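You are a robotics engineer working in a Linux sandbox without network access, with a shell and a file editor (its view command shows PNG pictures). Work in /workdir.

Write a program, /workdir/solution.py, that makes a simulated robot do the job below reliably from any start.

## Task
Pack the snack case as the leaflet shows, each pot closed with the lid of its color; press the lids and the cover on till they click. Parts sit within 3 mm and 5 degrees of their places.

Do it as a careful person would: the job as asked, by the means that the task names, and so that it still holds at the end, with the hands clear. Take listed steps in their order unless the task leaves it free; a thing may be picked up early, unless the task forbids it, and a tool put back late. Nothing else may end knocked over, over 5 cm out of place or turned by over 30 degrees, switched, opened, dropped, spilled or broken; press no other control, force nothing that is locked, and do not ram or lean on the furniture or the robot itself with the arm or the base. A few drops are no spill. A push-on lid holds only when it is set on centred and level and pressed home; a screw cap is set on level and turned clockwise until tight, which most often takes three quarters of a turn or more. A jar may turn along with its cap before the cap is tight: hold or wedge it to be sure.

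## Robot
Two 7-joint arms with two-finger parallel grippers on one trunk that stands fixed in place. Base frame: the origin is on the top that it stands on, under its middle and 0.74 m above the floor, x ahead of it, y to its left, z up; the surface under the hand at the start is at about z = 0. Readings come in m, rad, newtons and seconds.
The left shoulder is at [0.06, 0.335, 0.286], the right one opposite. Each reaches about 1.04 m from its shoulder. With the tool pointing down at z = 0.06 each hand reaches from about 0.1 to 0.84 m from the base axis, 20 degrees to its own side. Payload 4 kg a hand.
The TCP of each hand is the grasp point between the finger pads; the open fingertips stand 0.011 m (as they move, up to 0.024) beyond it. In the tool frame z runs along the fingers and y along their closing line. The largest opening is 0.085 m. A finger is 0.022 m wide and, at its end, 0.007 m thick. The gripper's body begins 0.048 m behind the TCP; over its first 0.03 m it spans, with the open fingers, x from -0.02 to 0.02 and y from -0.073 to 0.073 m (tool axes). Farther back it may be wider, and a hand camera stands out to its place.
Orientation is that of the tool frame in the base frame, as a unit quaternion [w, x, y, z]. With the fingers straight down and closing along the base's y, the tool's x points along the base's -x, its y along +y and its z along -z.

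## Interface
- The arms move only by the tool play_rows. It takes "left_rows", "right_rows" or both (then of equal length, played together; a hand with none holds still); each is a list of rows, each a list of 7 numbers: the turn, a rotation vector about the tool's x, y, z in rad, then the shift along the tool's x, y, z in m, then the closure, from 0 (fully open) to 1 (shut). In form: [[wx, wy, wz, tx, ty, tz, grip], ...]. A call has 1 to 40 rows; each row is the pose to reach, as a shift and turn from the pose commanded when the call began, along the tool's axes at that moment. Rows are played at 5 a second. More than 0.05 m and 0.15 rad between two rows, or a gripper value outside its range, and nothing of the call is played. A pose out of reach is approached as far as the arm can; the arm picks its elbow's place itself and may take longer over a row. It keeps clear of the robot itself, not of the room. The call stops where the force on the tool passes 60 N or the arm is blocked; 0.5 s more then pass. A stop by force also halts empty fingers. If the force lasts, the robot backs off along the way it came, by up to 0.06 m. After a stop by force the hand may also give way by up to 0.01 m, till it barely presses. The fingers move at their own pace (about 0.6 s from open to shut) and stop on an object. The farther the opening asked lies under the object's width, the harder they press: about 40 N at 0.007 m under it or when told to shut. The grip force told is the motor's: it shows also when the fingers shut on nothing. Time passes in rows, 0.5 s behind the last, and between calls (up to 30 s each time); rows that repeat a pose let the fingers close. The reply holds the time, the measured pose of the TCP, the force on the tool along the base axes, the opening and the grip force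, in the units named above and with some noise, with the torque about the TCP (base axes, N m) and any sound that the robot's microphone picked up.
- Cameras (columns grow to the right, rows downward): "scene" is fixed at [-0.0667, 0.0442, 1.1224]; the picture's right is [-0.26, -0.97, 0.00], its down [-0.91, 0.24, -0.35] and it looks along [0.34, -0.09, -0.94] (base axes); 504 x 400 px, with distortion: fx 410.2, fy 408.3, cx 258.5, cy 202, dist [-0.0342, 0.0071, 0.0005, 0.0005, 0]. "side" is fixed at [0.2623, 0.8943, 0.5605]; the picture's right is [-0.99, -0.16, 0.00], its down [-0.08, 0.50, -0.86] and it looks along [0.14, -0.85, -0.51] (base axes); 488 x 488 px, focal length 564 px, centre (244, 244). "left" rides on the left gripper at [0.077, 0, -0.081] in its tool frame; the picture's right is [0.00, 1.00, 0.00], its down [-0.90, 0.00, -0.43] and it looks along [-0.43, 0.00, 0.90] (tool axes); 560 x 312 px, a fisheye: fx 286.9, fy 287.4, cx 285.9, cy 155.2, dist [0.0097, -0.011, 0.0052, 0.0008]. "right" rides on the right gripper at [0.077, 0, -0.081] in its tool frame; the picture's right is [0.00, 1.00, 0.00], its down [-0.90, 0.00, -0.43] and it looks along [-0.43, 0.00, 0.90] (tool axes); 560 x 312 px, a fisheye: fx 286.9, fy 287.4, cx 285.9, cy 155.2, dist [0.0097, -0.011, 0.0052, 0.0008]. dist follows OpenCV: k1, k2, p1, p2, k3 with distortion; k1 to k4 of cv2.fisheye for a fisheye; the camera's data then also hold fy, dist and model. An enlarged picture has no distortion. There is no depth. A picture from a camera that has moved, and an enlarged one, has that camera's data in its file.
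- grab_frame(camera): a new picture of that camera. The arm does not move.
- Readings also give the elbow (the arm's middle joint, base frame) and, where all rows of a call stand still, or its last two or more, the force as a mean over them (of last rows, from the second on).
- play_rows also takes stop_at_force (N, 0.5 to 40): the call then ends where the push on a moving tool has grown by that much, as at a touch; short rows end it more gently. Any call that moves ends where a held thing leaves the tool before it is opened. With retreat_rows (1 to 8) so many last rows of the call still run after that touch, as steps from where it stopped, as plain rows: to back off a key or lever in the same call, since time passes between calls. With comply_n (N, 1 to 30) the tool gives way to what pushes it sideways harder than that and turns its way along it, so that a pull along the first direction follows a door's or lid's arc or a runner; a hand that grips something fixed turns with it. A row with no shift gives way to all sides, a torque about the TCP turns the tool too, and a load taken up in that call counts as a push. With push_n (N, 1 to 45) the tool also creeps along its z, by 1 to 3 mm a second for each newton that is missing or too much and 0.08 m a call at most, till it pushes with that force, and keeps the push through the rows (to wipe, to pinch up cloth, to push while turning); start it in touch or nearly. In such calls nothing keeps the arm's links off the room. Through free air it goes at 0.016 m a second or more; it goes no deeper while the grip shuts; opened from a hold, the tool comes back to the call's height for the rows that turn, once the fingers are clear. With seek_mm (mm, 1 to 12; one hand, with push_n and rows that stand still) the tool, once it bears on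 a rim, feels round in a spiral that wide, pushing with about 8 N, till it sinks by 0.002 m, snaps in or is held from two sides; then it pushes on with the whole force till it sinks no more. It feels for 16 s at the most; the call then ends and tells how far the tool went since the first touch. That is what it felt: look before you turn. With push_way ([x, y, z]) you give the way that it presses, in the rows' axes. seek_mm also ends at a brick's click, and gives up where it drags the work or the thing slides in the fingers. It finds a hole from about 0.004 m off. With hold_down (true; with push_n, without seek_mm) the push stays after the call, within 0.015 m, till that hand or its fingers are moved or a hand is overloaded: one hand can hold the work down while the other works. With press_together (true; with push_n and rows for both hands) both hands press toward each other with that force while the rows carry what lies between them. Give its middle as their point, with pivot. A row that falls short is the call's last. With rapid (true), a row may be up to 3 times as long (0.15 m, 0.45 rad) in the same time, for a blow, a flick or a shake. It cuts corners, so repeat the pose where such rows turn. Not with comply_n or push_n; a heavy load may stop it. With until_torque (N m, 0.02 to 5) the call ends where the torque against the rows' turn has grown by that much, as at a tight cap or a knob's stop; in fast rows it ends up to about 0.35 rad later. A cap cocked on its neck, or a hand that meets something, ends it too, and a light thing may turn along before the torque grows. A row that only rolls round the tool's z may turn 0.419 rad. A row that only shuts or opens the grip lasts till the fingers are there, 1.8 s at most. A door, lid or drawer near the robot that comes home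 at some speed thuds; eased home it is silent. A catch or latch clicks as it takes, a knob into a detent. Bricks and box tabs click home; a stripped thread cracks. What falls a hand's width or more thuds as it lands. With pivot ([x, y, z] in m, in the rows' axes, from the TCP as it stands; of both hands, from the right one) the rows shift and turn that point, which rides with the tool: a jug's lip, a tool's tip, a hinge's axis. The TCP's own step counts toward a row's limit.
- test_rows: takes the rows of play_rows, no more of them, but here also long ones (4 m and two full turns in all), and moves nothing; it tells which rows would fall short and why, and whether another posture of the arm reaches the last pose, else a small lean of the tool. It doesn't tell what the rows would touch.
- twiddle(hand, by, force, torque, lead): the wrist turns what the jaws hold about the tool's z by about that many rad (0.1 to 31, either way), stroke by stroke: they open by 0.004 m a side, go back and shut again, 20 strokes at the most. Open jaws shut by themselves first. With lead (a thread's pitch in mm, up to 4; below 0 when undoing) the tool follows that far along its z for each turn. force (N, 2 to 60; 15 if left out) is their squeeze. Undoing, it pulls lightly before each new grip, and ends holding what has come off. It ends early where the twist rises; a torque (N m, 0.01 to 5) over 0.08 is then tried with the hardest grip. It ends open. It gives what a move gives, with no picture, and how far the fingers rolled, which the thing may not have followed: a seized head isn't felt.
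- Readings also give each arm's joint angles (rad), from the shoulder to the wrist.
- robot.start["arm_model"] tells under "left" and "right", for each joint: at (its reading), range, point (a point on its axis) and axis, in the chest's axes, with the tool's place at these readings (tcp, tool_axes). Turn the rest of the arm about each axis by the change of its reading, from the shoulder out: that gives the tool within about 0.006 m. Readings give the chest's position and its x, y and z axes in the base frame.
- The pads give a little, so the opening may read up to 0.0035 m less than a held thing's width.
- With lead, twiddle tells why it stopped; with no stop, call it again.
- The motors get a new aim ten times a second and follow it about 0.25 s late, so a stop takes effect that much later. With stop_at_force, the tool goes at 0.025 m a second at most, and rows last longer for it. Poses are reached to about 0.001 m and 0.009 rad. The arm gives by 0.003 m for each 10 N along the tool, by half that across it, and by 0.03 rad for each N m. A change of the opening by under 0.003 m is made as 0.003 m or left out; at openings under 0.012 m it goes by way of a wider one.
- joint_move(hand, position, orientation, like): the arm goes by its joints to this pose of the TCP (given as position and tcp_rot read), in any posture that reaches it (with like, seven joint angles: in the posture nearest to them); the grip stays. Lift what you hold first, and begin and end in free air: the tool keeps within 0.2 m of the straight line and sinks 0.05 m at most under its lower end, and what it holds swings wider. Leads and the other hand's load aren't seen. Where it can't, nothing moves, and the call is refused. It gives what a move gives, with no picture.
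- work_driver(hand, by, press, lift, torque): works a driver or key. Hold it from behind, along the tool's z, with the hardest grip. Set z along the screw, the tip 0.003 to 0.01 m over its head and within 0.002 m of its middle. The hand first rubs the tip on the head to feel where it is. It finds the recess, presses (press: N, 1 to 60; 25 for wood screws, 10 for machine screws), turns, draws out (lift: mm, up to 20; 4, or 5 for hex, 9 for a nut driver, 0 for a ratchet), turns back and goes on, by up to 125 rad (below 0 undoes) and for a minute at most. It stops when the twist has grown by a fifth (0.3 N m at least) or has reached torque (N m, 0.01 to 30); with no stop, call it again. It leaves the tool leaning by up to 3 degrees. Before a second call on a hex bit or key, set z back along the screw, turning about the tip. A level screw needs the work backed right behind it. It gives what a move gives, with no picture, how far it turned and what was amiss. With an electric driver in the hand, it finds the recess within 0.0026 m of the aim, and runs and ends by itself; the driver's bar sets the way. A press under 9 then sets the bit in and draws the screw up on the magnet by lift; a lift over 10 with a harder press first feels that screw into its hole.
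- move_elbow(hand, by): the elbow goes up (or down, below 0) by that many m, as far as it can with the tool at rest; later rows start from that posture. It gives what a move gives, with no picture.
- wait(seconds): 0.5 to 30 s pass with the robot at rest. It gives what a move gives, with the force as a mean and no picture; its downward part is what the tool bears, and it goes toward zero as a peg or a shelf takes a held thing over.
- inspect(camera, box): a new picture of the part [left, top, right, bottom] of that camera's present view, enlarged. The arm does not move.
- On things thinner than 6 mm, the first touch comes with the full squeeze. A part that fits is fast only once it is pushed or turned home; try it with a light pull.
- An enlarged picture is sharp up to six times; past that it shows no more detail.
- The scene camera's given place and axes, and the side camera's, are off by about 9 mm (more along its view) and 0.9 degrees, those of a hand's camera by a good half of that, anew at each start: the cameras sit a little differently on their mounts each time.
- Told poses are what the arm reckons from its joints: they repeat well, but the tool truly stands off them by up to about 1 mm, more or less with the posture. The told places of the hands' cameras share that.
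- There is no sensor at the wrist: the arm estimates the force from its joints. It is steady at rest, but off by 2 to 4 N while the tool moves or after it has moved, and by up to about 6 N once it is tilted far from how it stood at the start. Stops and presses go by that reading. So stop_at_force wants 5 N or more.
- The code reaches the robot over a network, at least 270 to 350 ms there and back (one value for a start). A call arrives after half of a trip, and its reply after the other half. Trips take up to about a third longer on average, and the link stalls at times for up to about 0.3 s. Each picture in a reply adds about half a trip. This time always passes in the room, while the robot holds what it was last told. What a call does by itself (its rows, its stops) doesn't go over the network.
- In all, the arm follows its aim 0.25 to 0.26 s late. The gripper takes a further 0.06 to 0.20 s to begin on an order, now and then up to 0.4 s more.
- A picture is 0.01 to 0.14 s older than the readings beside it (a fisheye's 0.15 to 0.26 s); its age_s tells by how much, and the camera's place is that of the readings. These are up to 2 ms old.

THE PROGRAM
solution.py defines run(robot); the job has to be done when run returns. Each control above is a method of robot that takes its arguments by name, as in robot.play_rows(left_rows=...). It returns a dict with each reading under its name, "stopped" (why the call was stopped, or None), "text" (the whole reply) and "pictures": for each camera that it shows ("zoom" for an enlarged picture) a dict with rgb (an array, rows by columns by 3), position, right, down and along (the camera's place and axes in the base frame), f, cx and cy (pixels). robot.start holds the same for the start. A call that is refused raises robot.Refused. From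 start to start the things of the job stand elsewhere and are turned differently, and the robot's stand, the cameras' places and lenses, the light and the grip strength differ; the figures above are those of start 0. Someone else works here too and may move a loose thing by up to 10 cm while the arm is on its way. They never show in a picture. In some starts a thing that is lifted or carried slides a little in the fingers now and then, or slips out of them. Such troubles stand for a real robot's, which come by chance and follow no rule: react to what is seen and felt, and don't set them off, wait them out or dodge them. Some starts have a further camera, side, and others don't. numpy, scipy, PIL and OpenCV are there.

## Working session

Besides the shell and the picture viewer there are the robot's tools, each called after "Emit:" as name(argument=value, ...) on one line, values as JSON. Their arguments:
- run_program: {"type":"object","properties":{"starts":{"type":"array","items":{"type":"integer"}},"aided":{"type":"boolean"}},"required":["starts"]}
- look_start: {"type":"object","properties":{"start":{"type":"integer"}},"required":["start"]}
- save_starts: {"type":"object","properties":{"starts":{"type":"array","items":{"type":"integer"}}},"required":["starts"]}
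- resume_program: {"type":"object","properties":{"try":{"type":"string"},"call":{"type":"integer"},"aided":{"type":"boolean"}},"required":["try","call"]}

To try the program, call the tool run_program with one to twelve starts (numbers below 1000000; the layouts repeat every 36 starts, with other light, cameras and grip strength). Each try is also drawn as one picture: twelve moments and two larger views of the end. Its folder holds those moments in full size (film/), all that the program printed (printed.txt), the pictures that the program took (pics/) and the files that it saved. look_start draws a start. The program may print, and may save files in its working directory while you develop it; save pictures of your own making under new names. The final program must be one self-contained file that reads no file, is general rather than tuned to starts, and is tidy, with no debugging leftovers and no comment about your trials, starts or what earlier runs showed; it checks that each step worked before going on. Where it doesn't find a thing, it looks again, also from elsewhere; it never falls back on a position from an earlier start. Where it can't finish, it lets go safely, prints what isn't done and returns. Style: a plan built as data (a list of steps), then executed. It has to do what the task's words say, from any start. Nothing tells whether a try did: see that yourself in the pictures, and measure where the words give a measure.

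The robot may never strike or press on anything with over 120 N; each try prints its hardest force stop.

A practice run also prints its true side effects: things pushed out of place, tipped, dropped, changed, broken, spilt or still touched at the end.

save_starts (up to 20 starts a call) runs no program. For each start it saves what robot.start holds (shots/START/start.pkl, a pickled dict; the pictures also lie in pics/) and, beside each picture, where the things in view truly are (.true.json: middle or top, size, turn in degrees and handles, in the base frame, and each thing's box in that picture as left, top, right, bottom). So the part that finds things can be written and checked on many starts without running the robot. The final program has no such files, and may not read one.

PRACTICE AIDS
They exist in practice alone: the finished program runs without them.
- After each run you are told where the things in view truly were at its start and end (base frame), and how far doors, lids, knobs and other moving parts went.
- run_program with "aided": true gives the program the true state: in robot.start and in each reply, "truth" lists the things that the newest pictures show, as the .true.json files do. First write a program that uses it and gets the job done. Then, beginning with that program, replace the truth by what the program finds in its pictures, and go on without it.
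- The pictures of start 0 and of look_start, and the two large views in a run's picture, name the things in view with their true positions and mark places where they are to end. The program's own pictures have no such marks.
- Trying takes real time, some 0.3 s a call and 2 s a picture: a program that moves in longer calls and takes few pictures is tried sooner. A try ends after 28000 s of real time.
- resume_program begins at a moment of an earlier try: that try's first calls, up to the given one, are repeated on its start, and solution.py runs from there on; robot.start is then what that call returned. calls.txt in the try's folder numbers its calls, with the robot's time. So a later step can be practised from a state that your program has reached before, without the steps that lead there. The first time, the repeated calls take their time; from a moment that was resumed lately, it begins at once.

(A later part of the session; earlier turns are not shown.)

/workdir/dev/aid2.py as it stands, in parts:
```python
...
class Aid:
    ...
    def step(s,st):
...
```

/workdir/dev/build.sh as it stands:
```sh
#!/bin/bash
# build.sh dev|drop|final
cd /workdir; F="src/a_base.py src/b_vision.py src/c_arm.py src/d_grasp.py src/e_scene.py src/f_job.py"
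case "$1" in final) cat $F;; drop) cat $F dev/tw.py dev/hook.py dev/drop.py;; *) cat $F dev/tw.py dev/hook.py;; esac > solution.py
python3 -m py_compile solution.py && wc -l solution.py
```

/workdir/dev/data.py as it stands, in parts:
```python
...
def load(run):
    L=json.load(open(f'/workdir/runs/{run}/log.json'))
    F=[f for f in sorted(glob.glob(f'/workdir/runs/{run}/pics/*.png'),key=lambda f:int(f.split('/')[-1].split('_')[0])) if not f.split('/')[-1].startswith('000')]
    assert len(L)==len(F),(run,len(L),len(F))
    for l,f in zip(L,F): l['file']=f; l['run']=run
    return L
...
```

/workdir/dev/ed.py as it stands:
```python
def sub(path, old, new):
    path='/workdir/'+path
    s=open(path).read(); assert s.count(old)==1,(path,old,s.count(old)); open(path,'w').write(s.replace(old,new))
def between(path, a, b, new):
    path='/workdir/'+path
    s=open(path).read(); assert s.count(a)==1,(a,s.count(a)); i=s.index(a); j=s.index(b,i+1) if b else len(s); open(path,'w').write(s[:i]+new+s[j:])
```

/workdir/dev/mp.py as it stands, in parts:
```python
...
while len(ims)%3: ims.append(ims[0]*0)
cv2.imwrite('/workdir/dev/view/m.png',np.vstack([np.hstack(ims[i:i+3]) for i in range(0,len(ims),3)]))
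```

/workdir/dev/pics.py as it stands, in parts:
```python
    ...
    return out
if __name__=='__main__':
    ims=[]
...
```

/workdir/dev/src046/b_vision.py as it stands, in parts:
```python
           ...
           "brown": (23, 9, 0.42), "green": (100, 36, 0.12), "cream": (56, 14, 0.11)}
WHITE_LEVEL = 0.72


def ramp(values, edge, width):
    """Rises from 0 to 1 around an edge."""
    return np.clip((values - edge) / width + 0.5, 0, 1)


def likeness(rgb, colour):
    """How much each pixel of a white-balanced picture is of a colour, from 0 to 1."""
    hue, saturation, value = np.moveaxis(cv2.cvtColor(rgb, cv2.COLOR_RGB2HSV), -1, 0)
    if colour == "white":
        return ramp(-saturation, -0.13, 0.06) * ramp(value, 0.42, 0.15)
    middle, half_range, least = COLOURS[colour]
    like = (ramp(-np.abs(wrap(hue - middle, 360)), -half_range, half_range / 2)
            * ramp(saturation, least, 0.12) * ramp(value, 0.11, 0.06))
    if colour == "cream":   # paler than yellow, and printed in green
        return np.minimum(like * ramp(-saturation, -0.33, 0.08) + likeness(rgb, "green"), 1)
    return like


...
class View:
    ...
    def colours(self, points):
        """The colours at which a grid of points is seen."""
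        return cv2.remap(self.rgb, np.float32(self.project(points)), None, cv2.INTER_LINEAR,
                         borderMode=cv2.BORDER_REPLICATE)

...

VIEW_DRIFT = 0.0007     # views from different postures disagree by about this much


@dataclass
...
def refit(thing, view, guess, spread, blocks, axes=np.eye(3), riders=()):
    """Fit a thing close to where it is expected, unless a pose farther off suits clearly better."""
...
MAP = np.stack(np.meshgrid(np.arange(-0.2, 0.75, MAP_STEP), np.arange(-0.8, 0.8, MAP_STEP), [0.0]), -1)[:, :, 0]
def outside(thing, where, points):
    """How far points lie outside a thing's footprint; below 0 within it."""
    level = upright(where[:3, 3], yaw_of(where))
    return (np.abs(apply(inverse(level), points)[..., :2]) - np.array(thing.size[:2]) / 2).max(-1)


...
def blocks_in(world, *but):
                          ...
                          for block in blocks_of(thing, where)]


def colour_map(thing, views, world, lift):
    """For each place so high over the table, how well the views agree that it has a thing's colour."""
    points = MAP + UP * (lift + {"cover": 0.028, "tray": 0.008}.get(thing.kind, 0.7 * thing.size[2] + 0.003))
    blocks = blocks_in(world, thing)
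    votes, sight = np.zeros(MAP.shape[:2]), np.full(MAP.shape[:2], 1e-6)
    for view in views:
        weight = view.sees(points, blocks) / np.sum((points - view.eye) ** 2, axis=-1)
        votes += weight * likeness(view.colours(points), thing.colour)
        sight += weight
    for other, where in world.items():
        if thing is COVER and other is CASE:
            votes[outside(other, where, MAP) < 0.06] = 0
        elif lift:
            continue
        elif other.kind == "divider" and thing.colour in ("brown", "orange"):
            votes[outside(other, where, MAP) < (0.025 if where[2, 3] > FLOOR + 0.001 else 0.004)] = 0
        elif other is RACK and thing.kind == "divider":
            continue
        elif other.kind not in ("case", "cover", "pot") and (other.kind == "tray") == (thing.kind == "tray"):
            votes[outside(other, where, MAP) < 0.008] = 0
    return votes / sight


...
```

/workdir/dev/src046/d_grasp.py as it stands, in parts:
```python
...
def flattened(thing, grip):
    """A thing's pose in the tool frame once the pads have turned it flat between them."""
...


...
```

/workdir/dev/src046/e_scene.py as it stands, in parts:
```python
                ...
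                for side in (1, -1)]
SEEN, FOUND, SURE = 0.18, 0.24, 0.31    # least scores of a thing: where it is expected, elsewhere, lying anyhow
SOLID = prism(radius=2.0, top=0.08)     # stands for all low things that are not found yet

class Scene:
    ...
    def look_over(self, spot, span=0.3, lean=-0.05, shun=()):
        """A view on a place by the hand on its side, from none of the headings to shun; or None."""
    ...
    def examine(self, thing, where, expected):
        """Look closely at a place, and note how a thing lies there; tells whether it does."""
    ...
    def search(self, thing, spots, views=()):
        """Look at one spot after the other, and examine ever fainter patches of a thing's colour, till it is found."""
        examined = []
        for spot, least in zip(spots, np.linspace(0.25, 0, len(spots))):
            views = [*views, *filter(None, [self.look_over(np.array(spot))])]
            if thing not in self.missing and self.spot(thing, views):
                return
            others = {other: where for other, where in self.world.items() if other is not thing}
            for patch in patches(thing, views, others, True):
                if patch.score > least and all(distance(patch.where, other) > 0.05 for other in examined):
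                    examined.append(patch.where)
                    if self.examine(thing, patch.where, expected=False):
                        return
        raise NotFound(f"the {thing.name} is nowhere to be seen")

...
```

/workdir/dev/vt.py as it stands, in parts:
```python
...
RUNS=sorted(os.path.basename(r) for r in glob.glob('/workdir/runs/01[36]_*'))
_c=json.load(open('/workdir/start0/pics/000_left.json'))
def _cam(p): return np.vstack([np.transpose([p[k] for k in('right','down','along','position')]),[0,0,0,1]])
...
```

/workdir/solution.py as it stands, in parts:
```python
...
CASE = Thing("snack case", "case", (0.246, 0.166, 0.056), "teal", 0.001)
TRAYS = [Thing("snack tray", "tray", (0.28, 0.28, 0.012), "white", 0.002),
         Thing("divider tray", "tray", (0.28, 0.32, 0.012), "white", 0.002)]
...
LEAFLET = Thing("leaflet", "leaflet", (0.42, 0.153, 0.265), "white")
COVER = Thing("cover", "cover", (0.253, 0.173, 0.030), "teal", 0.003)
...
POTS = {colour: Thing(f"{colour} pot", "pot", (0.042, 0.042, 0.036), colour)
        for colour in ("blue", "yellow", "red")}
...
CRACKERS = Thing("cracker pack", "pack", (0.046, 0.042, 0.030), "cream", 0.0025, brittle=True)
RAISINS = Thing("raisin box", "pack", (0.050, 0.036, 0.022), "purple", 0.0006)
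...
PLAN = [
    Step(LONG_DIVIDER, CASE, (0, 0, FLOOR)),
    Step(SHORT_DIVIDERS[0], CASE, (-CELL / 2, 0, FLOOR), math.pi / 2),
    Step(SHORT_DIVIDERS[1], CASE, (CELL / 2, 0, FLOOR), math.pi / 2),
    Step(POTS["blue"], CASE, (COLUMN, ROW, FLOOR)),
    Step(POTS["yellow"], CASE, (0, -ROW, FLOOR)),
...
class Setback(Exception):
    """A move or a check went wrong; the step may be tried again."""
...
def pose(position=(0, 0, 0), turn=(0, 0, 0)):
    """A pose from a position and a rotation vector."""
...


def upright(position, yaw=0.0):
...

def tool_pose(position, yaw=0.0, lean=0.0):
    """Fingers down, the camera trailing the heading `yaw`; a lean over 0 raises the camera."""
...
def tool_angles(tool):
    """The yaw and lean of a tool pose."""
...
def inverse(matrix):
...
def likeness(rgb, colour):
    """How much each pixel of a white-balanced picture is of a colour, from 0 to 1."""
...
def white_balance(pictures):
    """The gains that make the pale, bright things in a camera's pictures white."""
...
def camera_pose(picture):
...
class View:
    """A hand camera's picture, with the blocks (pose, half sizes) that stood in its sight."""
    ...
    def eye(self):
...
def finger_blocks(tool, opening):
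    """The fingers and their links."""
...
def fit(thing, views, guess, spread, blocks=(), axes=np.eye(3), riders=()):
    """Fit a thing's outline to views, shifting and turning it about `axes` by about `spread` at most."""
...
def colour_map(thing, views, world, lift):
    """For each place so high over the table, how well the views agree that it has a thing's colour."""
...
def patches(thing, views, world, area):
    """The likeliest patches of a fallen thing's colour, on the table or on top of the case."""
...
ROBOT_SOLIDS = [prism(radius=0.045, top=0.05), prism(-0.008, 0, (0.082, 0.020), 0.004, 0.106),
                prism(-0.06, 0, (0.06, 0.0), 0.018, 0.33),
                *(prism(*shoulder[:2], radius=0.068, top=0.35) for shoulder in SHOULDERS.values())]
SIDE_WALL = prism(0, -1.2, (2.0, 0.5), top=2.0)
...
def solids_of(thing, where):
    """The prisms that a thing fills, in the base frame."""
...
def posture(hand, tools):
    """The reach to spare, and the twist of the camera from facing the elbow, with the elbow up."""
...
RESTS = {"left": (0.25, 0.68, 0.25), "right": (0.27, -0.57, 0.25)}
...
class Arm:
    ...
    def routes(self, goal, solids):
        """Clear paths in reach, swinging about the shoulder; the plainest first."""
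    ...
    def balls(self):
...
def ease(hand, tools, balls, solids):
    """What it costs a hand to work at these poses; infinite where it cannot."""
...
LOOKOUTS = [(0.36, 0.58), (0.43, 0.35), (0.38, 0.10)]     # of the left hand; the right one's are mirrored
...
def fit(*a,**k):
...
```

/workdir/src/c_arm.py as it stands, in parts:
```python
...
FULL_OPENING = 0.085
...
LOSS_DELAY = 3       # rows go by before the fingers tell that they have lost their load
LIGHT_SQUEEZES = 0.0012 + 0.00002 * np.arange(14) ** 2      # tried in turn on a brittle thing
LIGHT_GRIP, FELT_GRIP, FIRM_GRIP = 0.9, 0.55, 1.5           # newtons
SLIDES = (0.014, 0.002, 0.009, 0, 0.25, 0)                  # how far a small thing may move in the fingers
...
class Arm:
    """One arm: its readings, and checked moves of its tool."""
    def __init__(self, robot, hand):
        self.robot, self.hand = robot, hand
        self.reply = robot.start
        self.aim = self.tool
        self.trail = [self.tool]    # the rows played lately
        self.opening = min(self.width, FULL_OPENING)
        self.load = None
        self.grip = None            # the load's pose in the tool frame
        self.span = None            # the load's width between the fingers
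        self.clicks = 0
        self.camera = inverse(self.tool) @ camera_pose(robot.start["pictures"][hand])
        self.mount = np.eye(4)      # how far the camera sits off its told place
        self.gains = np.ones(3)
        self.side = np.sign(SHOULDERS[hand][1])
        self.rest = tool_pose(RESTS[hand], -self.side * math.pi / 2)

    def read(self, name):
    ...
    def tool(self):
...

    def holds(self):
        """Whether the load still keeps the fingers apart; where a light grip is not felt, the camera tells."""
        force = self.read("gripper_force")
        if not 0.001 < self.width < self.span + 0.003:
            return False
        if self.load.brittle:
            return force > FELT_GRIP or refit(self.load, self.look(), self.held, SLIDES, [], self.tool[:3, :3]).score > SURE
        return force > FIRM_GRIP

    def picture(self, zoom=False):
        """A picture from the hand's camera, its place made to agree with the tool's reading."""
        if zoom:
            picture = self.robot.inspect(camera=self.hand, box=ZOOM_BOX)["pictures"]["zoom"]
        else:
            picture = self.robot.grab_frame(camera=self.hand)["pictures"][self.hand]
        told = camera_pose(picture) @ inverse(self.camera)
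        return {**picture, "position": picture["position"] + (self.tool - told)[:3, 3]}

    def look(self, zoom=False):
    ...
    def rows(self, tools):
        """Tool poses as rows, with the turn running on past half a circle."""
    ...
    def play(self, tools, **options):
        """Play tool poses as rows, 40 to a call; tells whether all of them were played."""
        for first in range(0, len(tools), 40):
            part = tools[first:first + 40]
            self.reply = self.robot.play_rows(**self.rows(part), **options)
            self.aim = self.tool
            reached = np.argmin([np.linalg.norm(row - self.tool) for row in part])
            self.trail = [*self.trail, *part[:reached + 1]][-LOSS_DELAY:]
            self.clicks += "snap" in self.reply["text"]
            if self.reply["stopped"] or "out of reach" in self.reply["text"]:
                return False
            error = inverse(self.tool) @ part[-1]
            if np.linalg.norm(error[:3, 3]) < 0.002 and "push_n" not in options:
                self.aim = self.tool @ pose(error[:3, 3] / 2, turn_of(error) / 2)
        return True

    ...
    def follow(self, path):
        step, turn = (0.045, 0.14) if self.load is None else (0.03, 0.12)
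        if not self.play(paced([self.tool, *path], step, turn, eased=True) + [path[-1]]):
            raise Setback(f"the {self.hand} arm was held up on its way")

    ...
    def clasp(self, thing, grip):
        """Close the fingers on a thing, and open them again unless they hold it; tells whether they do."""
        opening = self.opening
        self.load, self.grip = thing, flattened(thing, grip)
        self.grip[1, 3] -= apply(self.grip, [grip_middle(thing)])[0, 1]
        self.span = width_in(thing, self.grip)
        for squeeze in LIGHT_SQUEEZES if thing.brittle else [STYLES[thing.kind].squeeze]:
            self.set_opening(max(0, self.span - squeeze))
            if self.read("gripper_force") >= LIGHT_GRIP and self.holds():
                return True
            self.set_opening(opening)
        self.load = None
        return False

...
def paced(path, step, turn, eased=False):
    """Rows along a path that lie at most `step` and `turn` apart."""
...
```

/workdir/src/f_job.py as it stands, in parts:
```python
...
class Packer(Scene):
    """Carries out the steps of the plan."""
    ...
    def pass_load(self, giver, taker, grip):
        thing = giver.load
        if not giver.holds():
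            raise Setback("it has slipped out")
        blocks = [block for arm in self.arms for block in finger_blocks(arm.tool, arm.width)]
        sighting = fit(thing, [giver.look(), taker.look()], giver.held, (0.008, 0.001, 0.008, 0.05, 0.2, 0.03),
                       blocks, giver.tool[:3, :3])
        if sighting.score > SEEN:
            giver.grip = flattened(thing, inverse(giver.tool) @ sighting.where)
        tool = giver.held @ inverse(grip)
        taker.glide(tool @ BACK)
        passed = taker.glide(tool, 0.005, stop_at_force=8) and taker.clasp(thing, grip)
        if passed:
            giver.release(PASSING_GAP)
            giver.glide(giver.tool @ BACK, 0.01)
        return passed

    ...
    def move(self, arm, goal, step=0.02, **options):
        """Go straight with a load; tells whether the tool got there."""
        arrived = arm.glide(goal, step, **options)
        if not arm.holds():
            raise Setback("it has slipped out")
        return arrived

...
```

```bash
cd /workdir/dev && cat > e.py <<'EOF'
from ed import *
between('src/c_arm.py', "    def holds(self):", "    def picture(self", '''    def feels_load(self):
        """Whether the load keeps the fingers apart."""
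        least = FAINT_GRIP if self.load.brittle else FIRM_GRIP
        return self.read("gripper_force") > least and 0.001 < self.width < self.span + 0.003

    def holds(self):
        """Whether the load is still there; where a light grip is not felt, the camera tells."""
        return self.feels_load() or (
            self.load.brittle and refit(self.load, self.look(), self.held, SLIDES, [], self.tool[:3, :3]).score > SURE)

''')
sub('src/c_arm.py', "LIGHT_GRIP, FELT_GRIP, FIRM_GRIP = 0.9, 0.55, 1.5           # newtons", "FAINT_GRIP, LIGHT_GRIP, FIRM_GRIP = 0.25, 0.85, 1.5         # newtons")
sub('src/c_arm.py', '''            part = tools[first:first + 40]
''', '''            part, carrying = tools[first:first + 40], self.load and self.feels_load()
''')
sub('src/c_arm.py', '''            reached = np.argmin([np.linalg.norm(row - self.tool) for row in part])
            self.trail = [*self.trail, *part[:reached + 1]][-LOSS_DELAY:]
''', '''            if carrying:
                reached = np.argmin([np.linalg.norm(row - self.tool) for row in part])
                self.trail = [*self.trail, *part[:reached + 1]][-LOSS_DELAY:]
''')
sub('src/c_arm.py', "        self.trail = [self.tool]    # the rows played lately\n", "        self.trail = []             # the last rows played with the load in the fingers\n")
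sub('src/c_arm.py', "        self.load, self.grip = thing, flattened(thing, grip)\n", "        self.load, self.grip, self.trail = thing, flattened(thing, grip), [self.tool]\n")
sub('src/c_arm.py', '''if self.read("gripper_force") >= LIGHT_GRIP and self.holds():''', '''if self.feels_load() and self.read("gripper_force") > LIGHT_GRIP:''')
sub('src/e_scene.py', "SEEN, FOUND, SURE = 0.18, 0.24, 0.31    # least scores of a thing: where it is expected, elsewhere, lying anyhow\n", "")
sub('src/b_vision.py', "VIEW_DRIFT = 0.0007     # views from different postures disagree by about this much\n", "VIEW_DRIFT = 0.0007     # views from different postures disagree by about this much\nSEEN, FOUND, SURE = 0.18, 0.24, 0.31    # least scores of a thing: where it is expected, elsewhere, lying anyhow\n")
EOF
python3 e.py; cd ..; ls runs/046_start123/pics | grep png | awk -F_ '{print $1"_"substr($2,1,1)}' | tail -150 | tr '\n' ' '; cat runs/046_start123/pics/534_*.json; sed -n 1,5p runs/046_start123/calls.txt; wc -l runs/046_start123/calls.txt
```

```text
258_l 261_l 271_l 278_r 280_r 285_r 290_r 293_r 296_r 304_r 307_r 309_r 315_r 320_r 322_r 325_r 333_r 339_l 341_l 350_r 353_r 356_r 363_l 365_l 370_l 374_z 378_l 384_l 392_r 394_r 403_l 406_l 409_l 416_r 418_r 428_r 429_l 442_r 443_l 457_r 458_l 475_l 478_l 481_l 485_l 491_l 494_l 497_l 500_l 503_l 509_l 512_l 515_l 519_l 525_l 528_l 534_r 537_r 544_l 548_l 551_l 555_l 561_l 564_l 570_r 573_r 576_r 579_r 582_r 589_l 592_l 595_l 598_l 605_l 608_l 611_l 614_l 617_l 622_l 625_l 629_l 632_l 638_l 641_l 644_l 647_l 650_l 654_l 657_l 660_l 665_l 668_l 671_l 675_l 681_l 684_l 687_l 690_l 693_l 696_l 699_l 702_l 708_l 711_l 714_l 717_l 723_l 726_l 730_l 734_l 737_l 742_l 745_l 748_l 751_l 758_l 761_l 764_l 767_l 770_l 775_l 778_l 781_l 785_l 791_l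 794_l 797_l 800_l 803_l 808_l 811_l 814_l 818_l 824_l 827_l 830_l 833_l 836_l 839_l 842_l 845_l 850_l 854_l 857_l 860_l 866_l 869_l 873_l 876_l 879_l {"position": [0.2862, 0.0003, 0.2974], "right": [-0.0006, 1.0, -0.0007], "down": [0.8821, 0.0008, 0.471], "along": [0.4711, -0.0003, -0.8821], "f": 286.9, "cx": 285.9, "cy": 155.2, "fy": 287.4, "dist": [0.0097, -0.011, 0.0052, 0.0008], "model": "fisheye", "age_s": 0.234}1 0.2 s test_rows
2 0.6 s test_rows
3 4.6 s play_rows
4 5.0 s test_rows
5 13.4 s play_rows
817 runs/046_start123/calls.txt
```

```bash
cd /workdir && dev/build.sh final && cp solution.py dev/cur.py && cat > dev/t123.py <<'EOF'
import sys,json,glob; sys.path.insert(0,'/workdir/dev')
from cur import *
R='/workdir/runs/046_start123/pics/'
def pic(n):
    f=glob.glob(R+f'{n:03d}_*.png')[0]; p=json.load(open(f[:-3]+'json')); p={k:(np.array(v) if isinstance(v,list) else v) for k,v in p.items()}; p['rgb']=cv2.imread(f)[...,::-1].copy(); p['hand']=f.split('_')[-1][:-4]; return p
nums=sorted(int(f.split('/')[-1][:3]) for f in glob.glob(R+'*.png'))
P={n:pic(n) for n in nums if n>0}
G={h:white_balance([p for n,p in P.items() if p['hand']==h][:3]) for h in('left','right')}
st=json.load(open(R+'000_left.json'))
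cam=inverse(pose((0.077,0,-0.081)))
def view(n):
    p=P[n]; C=camera_pose(p); M=np.eye(4); M[:3,:3]=np.array([[0,1,0],[-0.9,0,-0.43],[-0.43,0,0.9]]).T; M[:3,3]=(0.077,0,-0.081)
    return View(p,np.eye(4),G[p['hand']],finger_blocks(C@inverse(M),0.085))
W={CASE:upright((0.327,-0.117,0),math.radians(-88))}
s=fit(CASE,[view(534),view(537)],W[CASE],(0.02,0.02,0,0,0,0.05)); print(s.score,s.where[:3,3]); W[CASE]=s.where
for st in PLAN[:10]: W[st.thing]=W[st.support]@upright(st.seat,st.turn)
for p in POTS.values(): del W[p]
W[TRAYS[0]]=upright((0.345,0.205,0),-math.pi/2);W[TRAYS[1]]=upright((0.344,-0.41,0),-math.pi/2); W[COVER]=upright((0.408,-0.411,0.005),-math.pi/2); W[LEAFLET]=upright((0.638,-0.1,0),-math.pi/2); W[RAISINS]=upright((0.433,0.12,0.005),-1.48)
if __name__=='__main__':
    for n in nums:
        if n>=475 and n<680:
            v=view(n); hit=v.eye-v.camera[:3,2]*v.eye[2]/v.camera[2,2]; print(n,P[n]['hand'][0],np.round(hit[:2],2),round(v.eye[2],2),end=' | ')
    print()
    for ns in ([534],[537],[534,537],[525,528,534,537,544,548,551,555]):
        V=[view(n) for n in ns]
        print(ns,[(np.round(p.where[:3,3],3).tolist(),round(float(p.score),2)) for p in patches(CRACKERS,V,W,True)])
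    V=[view(534),view(537)]
    ims=[colour_map(CRACKERS,V,W,l) for l in (0,0.04)]
    im=np.hstack([cv2.resize(np.uint8(255*m[100:180,70:140]),None,fx=4,fy=4) for m in ims])
    a=np.hstack([cv2.resize(np.uint8(255*V[0].rgb[...,::-1]),None,fx=1,fy=1)]); l=cv2.cvtColor(np.uint8(255*likeness(V[0].rgb,'cream')),cv2.COLOR_GRAY2BGR)
    cv2.imwrite('/workdir/dev/view/m.png',np.vstack([np.hstack([a,l]),np.hstack([cv2.cvtColor(im,cv2.COLOR_GRAY2BGR),np.zeros((320,560,3),np.uint8)])]))
EOF
python3 dev/t123.py
```

```text
2196 solution.py
0.89262010265782 [ 0.33479474 -0.1181543   0.        ]
475 l [0.43 0.24] 0.22 | 478 l [0.39 0.18] 0.22 | 481 l [0.37 0.25] 0.22 | 485 l [0.39 0.17] 0.3 | 491 l [0.39 0.26] 0.3 | 494 l [0.19 0.2 ] 0.28 | 497 l [-0.15  0.34] 0.19 | 500 l [-0.12  0.27] 0.21 | 503 l [-0.17  0.26] 0.24 | 509 l [0.43 0.24] 0.22 | 512 l [0.39 0.18] 0.22 | 515 l [0.37 0.24] 0.22 | 519 l [0.39 0.18] 0.3 | 525 l [0.39 0.26] 0.3 | 528 l [0.19 0.2 ] 0.28 | 534 r [0.45 0.  ] 0.3 | 537 r [0.45 0.  ] 0.3 | 544 l [-0.13  0.25] 0.22 | 548 l [-0.12  0.32] 0.21 | 551 l [-0.19  0.31] 0.24 | 555 l [0.64 0.36] 0.28 | 561 l [0.12 0.39] 0.25 | 564 l [0.4 0.6] 0.3 | 570 r [ 0.16 -0.18] 0.28 | 573 r [ 0.39 -0.26] 0.3 | 576 r [ 0.64 -0.38] 0.3 | 579 r [ 0.1  -0.42] 0.25 | 582 r [ 0.4 -0.6] 0.3 | 589 l [0.43 0.24] 0.22 | 592 l [0.39 0.18] 0.22 | 595 l [0.37 0.24] 0.22 | 598 l [0.39 0.17] 0.3 | 605 l [0.39 0.26] 0.3 | 608 l [0.19 0.2 ] 0.28 | 611 l [-0.15  0.33] 0.19 | 614 l [-0.12  0.27] 0.21 | 617 l [-0.17  0.26] 0.24 | 622 l [0.43 0.24] 0.22 | 625 l [0.39 0.18] 0.22 | 629 l [0.37 0.24] 0.22 | 632 l [0.39 0.18] 0.3 | 638 l [0.39 0.25] 0.3 | 641 l [0.18 0.2 ] 0.28 | 644 l [-0.15  0.35] 0.19 | 647 l [-0.12  0.28] 0.21 | 650 l [-0.17  0.27] 0.24 | 654 l [-0.14  0.27] 0.21 | 657 l [-0.12  0.22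] 0.21 | 660 l [-0.18  0.25] 0.24 | 665 l [0.43 0.24] 0.22 | 668 l [0.39 0.18] 0.22 | 671 l [0.37 0.24] 0.22 | 675 l [0.39 0.18] 0.3 | 
[534] [([0.34, -0.065, 0.04], 0.15), ([0.285, -0.18, 0.04], 0.15), ([0.37, -0.07, 0.04], 0.14), ([0.385, -0.135, 0.04], 0.13)]
[537] [([0.345, -0.065, 0.04], 0.23), ([0.285, -0.18, 0.04], 0.16), ([0.32, -0.175, 0.04], 0.14), ([0.385, -0.135, 0.04], 0.13)]
[534, 537] [([0.34, -0.065, 0.04], 0.19), ([0.285, -0.18, 0.04], 0.15), ([0.32, -0.175, 0.04], 0.13), ([0.385, -0.135, 0.04], 0.13)]
[525, 528, 534, 537, 544, 548, 551, 555] [([0.2, -0.115, 0.0], 0.56), ([0.34, -0.52, 0.0], 0.25), ([0.585, 0.64, 0.0], 0.23), ([0.315, -0.515, 0.0], 0.21)]
```

View /workdir/dev/view/m.png

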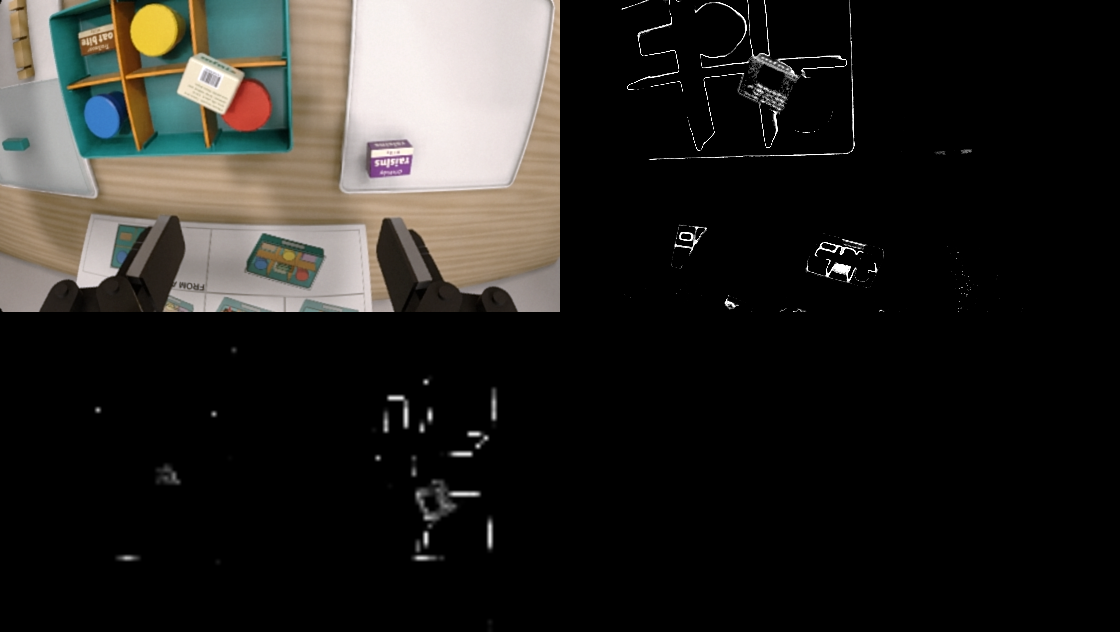

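```bash
cd /workdir/dev && cat > e.py <<'EOF'
from ed import *
sub('src/b_vision.py', "WHITE_LEVEL = 0.72\n", """PALE_COLOURS = {"white": 0.13, "pale": 0.3}     # most saturation
WHITE_LEVEL = 0.72
""")
sub('src/b_vision.py', '''    if colour == "white":
        return ramp(-saturation, -0.13, 0.06) * ramp(value, 0.42, 0.15)
''', '''    if colour in PALE_COLOURS:
        return ramp(-saturation, -PALE_COLOURS[colour], 0.06) * ramp(value, 0.42, 0.15)
''')
sub('src/b_vision.py', '''    blocks = blocks_in(world, thing)
    votes, sight =''', '''    blocks = blocks_in(world, thing)
    colour = "pale" if lift and thing.colour == "cream" else thing.colour   # all else in the case is gaudy
    votes, sight =''')
sub('src/b_vision.py', "likeness(view.colours(points), thing.colour)\n        sight", "likeness(view.colours(points), colour)\n        sight")
between('src/e_scene.py', '''        examined = []
''', "        raise NotFound", '''        unexamined = MAP[..., 0] > 0
        for spot, least in zip(spots, np.linspace(0.25, 0, len(spots))):
            with contextlib.suppress(Setback):
                views = [*views, *filter(None, [self.look_over(np.array(spot))])]
                if thing not in self.missing and self.spot(thing, views):
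                    return
                others = {other: where for other, where in self.world.items() if other is not thing}
                for _ in range(2):
                    for patch in patches(thing, views, others, unexamined)[:1]:
                        if patch.score > least:
                            unexamined &= np.linalg.norm(MAP[..., :2] - patch.where[:2, 3], axis=-1) > 0.04
                            if self.examine(thing, patch.where, expected=False):
                                return
''')
EOF
python3 e.py; cd ..; dev/build.sh final && cp solution.py dev/cur.py && python3 dev/t123.py | tail -4; cat > dev/t2.py <<'EOF'
from t123 import *
M=np.eye(4); M[:3,:3]=np.array([[0,1,0],[-0.9,0,-0.43],[-0.43,0,0.9]]).T; M[:3,3]=(0.077,0,-0.081)
class A(Arm):
    def __init__(s,tool): s.hand='left'; s.t=tool; s.opening=0.085; s.load=None; s.side=1; s.rest=tool_pose(RESTS['left'],-math.pi/2)
    tool=property(lambda s:s.t); width=0.085; twist=property(lambda s:posture('left',[s.t])[1][0])
S=np.vstack([solids_of(k,v) for k,v in W.items()]+[ROBOT_SOLIDS,SIDE_WALL])
for n in (497,500,503,544,548,551,617,660):
    t=camera_pose(P[n])@inverse(M); a=A(t)
    print(n,np.round(t[:3,3],3),np.round(tool_angles(t),2),np.round(posture('left',[t]),2).ravel(),len(list(a.routes(a.rest,S))))
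EOF
cd dev && python3 t2.py; sed -n 455,475p ../runs/046_start123/calls.txt | tr '\n' ';'
```

```text
2200 solution.py
[534] [([0.34, -0.065, 0.04], 0.84), ([0.265, -0.245, 0.04], 0.76), ([0.295, -0.25, 0.04], 0.68), ([0.43, -0.245, 0.04], 0.63)]
[537] [([0.34, -0.065, 0.04], 0.84), ([0.265, -0.25, 0.04], 0.76), ([0.295, -0.25, 0.04], 0.68), ([0.43, -0.245, 0.04], 0.63)]
[534, 537] [([0.34, -0.065, 0.04], 0.84), ([0.265, -0.245, 0.04], 0.76), ([0.295, -0.25, 0.04], 0.68), ([0.43, -0.245, 0.04], 0.63)]
[525, 528, 534, 537, 544, 548, 551, 555] [([0.34, -0.065, 0.04], 0.79), ([0.265, -0.245, 0.04], 0.76), ([0.295, -0.25, 0.04], 0.68), ([0.375, -0.25, 0.04], 0.6)]
0.89262010265782 [ 0.33479474 -0.1181543   0.        ]
497 [-0.171  0.247  0.138] [ 1.31 -0.35] [0.1  3.62] 0
500 [-0.18   0.291  0.143] [-0.26 -0.2 ] [0.07 2.86] 0
503 [-0.177  0.254  0.141] [-2.09  0.26] [0.09 0.43] 0
544 [-0.194  0.359  0.172] [-1.05 -0.35] [0.08 2.61] 40
548 [-0.179  0.289  0.144] [ 0.53 -0.2 ] [0.08 3.37] 0
551 [-0.194  0.308  0.141] [2.88 0.25] [0.1  6.06] 0
617 [-0.177  0.254  0.141] [-2.09  0.25] [0.09 0.43] 0
660 [-0.19   0.251  0.141] [2.62 0.25] [0.09 5.77] 0
455 957.7 s test_rows;456 963.2 s play_rows;457 963.5 s grab_frame;458 964.2 s test_rows;459 971.7 s play_rows;460 972.0 s grab_frame;461 972.6 s test_rows;462 977.5 s play_rows;463 977.9 s grab_frame;464 1008.4 s test_rows;465 1013.1 s play_rows;466 1013.5 s grab_frame;467 1014.2 s test_rows;468 1014.6 s test_rows;469 1018.5 s play_rows;470 1019.0 s test_rows;471 1022.5 s play_rows;472 1022.9 s grab_frame;473 1023.8 s test_rows;474 1029.2 s play_rows;475 1029.6 s grab_frame;
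```

```bash
cd /workdir/dev && cat > e.py <<'EOF'
from ed import *
sub('src/b_vision.py', '''    for other, where in world.items():
        if thing is COVER and other is CASE:
            votes[outside(other, where, MAP) < 0.06] = 0
''', '''    for other, where in world.items():
        if thing is COVER and other is CASE:
            votes[outside(other, where, MAP) < 0.06] = 0
        elif colour == "pale" and other is CASE:
            votes[outside(other, where, MAP) > -0.012] = 0
''')
EOF
python3 e.py; cd ..; dev/build.sh final && cp solution.py dev/cur.py && python3 dev/t123.py | tail -4; cd dev; cat >> t2.py <<'EOF'
    print('    via',[len(list(a.routes(tool_pose((x,y,0.27),-math.pi/2),S))) for x,y in LOOKOUTS])
# all poses from which a look at a spot near the robot may be taken
rng=np.random.default_rng(0); cnt=np.zeros(5,int)
while cnt[0]<150:
    t=tool_pose((rng.uniform(-0.15,0.3),rng.uniform(-0.1,0.65),rng.uniform(0.1,0.2)),rng.uniform(-3.14,3.14),rng.uniform(-0.4,0.3)); a=A(t)
    if not np.isfinite(ease('left',[t],a.balls(),S)[0]): continue
    if not any(True for _ in A(a.rest).routes(t,S)) and not any(True for _ in A(tool_pose((0.25,0.15,0.2),-1.57)).routes(t,S)): continue
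    cnt[0]+=1
    if next(a.routes(a.rest,S),None) is None:
        cnt[1]+=1; r=[next(a.routes(tool_pose((x,y,0.27),-math.pi/2),S),None) is not None for x,y in LOOKOUTS]; cnt[2:]+=r; print(np.round(t[:3,3],2),np.round(tool_angles(t),2),r)
print(cnt)
EOF
timeout 500 python3 t2.py
```

```text
2202 solution.py
[534] [([0.34, -0.065, 0.04], 0.84), ([0.3, -0.175, 0.04], 0.17), ([0.28, -0.175, 0.04], 0.17), ([0.27, -0.175, 0.04], 0.17)]
[537] [([0.34, -0.065, 0.04], 0.84), ([0.3, -0.175, 0.04], 0.18), ([0.275, -0.175, 0.04], 0.18), ([0.27, -0.175, 0.04], 0.18)]
[534, 537] [([0.34, -0.065, 0.04], 0.84), ([0.3, -0.175, 0.04], 0.17), ([0.27, -0.175, 0.04], 0.17), ([0.36, 0.0, 0.04], 0.06)]
[525, 528, 534, 537, 544, 548, 551, 555] [([0.34, -0.065, 0.04], 0.79), ([0.2, -0.115, 0.0], 0.56), ([0.34, -0.52, 0.0], 0.25), ([0.585, 0.64, 0.0], 0.23)]
0.89262010265782 [ 0.33479474 -0.1181543   0.        ]
497 [-0.171  0.247  0.138] [ 1.31 -0.35] [0.1  3.62] 0
    via [0, 1, 0]
500 [-0.18   0.291  0.143] [-0.26 -0.2 ] [0.07 2.86] 0
    via [0, 0, 0]
503 [-0.177  0.254  0.141] [-2.09  0.26] [0.09 0.43] 0
    via [0, 0, 0]
544 [-0.194  0.359  0.172] [-1.05 -0.35] [0.08 2.61] 40
    via [28, 26, 27]
548 [-0.179  0.289  0.144] [ 0.53 -0.2 ] [0.08 3.37] 0
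    via [0, 0, 0]
551 [-0.194  0.308  0.141] [2.88 0.25] [0.1  6.06] 0
    via [0, 0, 0]
617 [-0.177  0.254  0.141] [-2.09  0.25] [0.09 0.43] 0
    via [0, 0, 0]
660 [-0.19   0.251  0.141] [2.62 0.25] [0.09 5.77] 0
    via [0, 0, 0]
[150   0   0   0   0]
```

```bash
cd /workdir/dev && cat > e.py <<'EOF'
from ed import *
sub('src/c_arm.py', '''    def picture(self''', '''    def check_hold(self):
        if self.load and not self.holds():
            raise Setback("it has slipped out")

    def picture(self''')
sub('src/c_arm.py', '''        if not self.play(paced([self.tool, *path], step, turn, eased=True) + [path[-1]]):
            raise''', '''        arrived = self.play(paced([self.tool, *path], step, turn, eased=True) + [path[-1]])
        self.check_hold()
        if not arrived:
            raise''')
sub('src/f_job.py', '''        if not giver.holds():
            raise Setback("it has slipped out")
''', '''        giver.check_hold()
''')
sub('src/f_job.py', '''        if not arm.holds():
            raise Setback("it has slipped out")
        return arrived''', '''        arm.check_hold()
        return arrived''')
EOF
python3 e.py; cat > drop2.py <<'EOF'


# ======== test: the crackers leave the fingers unnoticed on the way ========
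import random
PLAN[:]=[*PLAN[:3],PLAN[3],PLAN[5],PLAN[10]]
DROP=dict(rng=None,armed=None,n=0)
_play=Arm.play
def _dropping_play(self,tools,**k):
    if DROP['armed'] is self and len(tools)>6:
        DROP['armed']=None; n=min(len(tools),40); row=DROP['rng'].randint(n//3,n-3); rows=self.rows(tools[:row+2]); key=f'{self.hand}_rows'
        for r in rows[key][row-1:]: r[6]=float(1-(self.span+0.006)/FULL_OPENING)
        self.reply=self.robot.play_rows(**rows); self.aim=self.tool
        print(f'!! DROP {self.load.name} row {row}/{len(tools)}',np.round(self.tool[:3,3],3))
        r=_play(self,tools[row+2:]); self.trail=[self.tool]; return r
    return _play(self,tools,**k)
Arm.play=_dropping_play
_bring=Packer.bring_over
def _dropping_bring(self,arm,step):
    if DROP['rng'] is None: DROP['rng']=random.Random(int(1e4*sum(REC.start['left_position'])))
    if step.thing is CRACKERS and DROP['n']<2: DROP['n']+=1; DROP['armed']=arm
    try: return _bring(self,arm,step)
    finally: DROP['armed']=None
Packer.bring_over=_dropping_bring
EOF
cd ..; dev/build.sh dev && cat dev/drop2.py >> solution.py && python3 -m py_compile solution.py
```

```text
2298 solution.py
```

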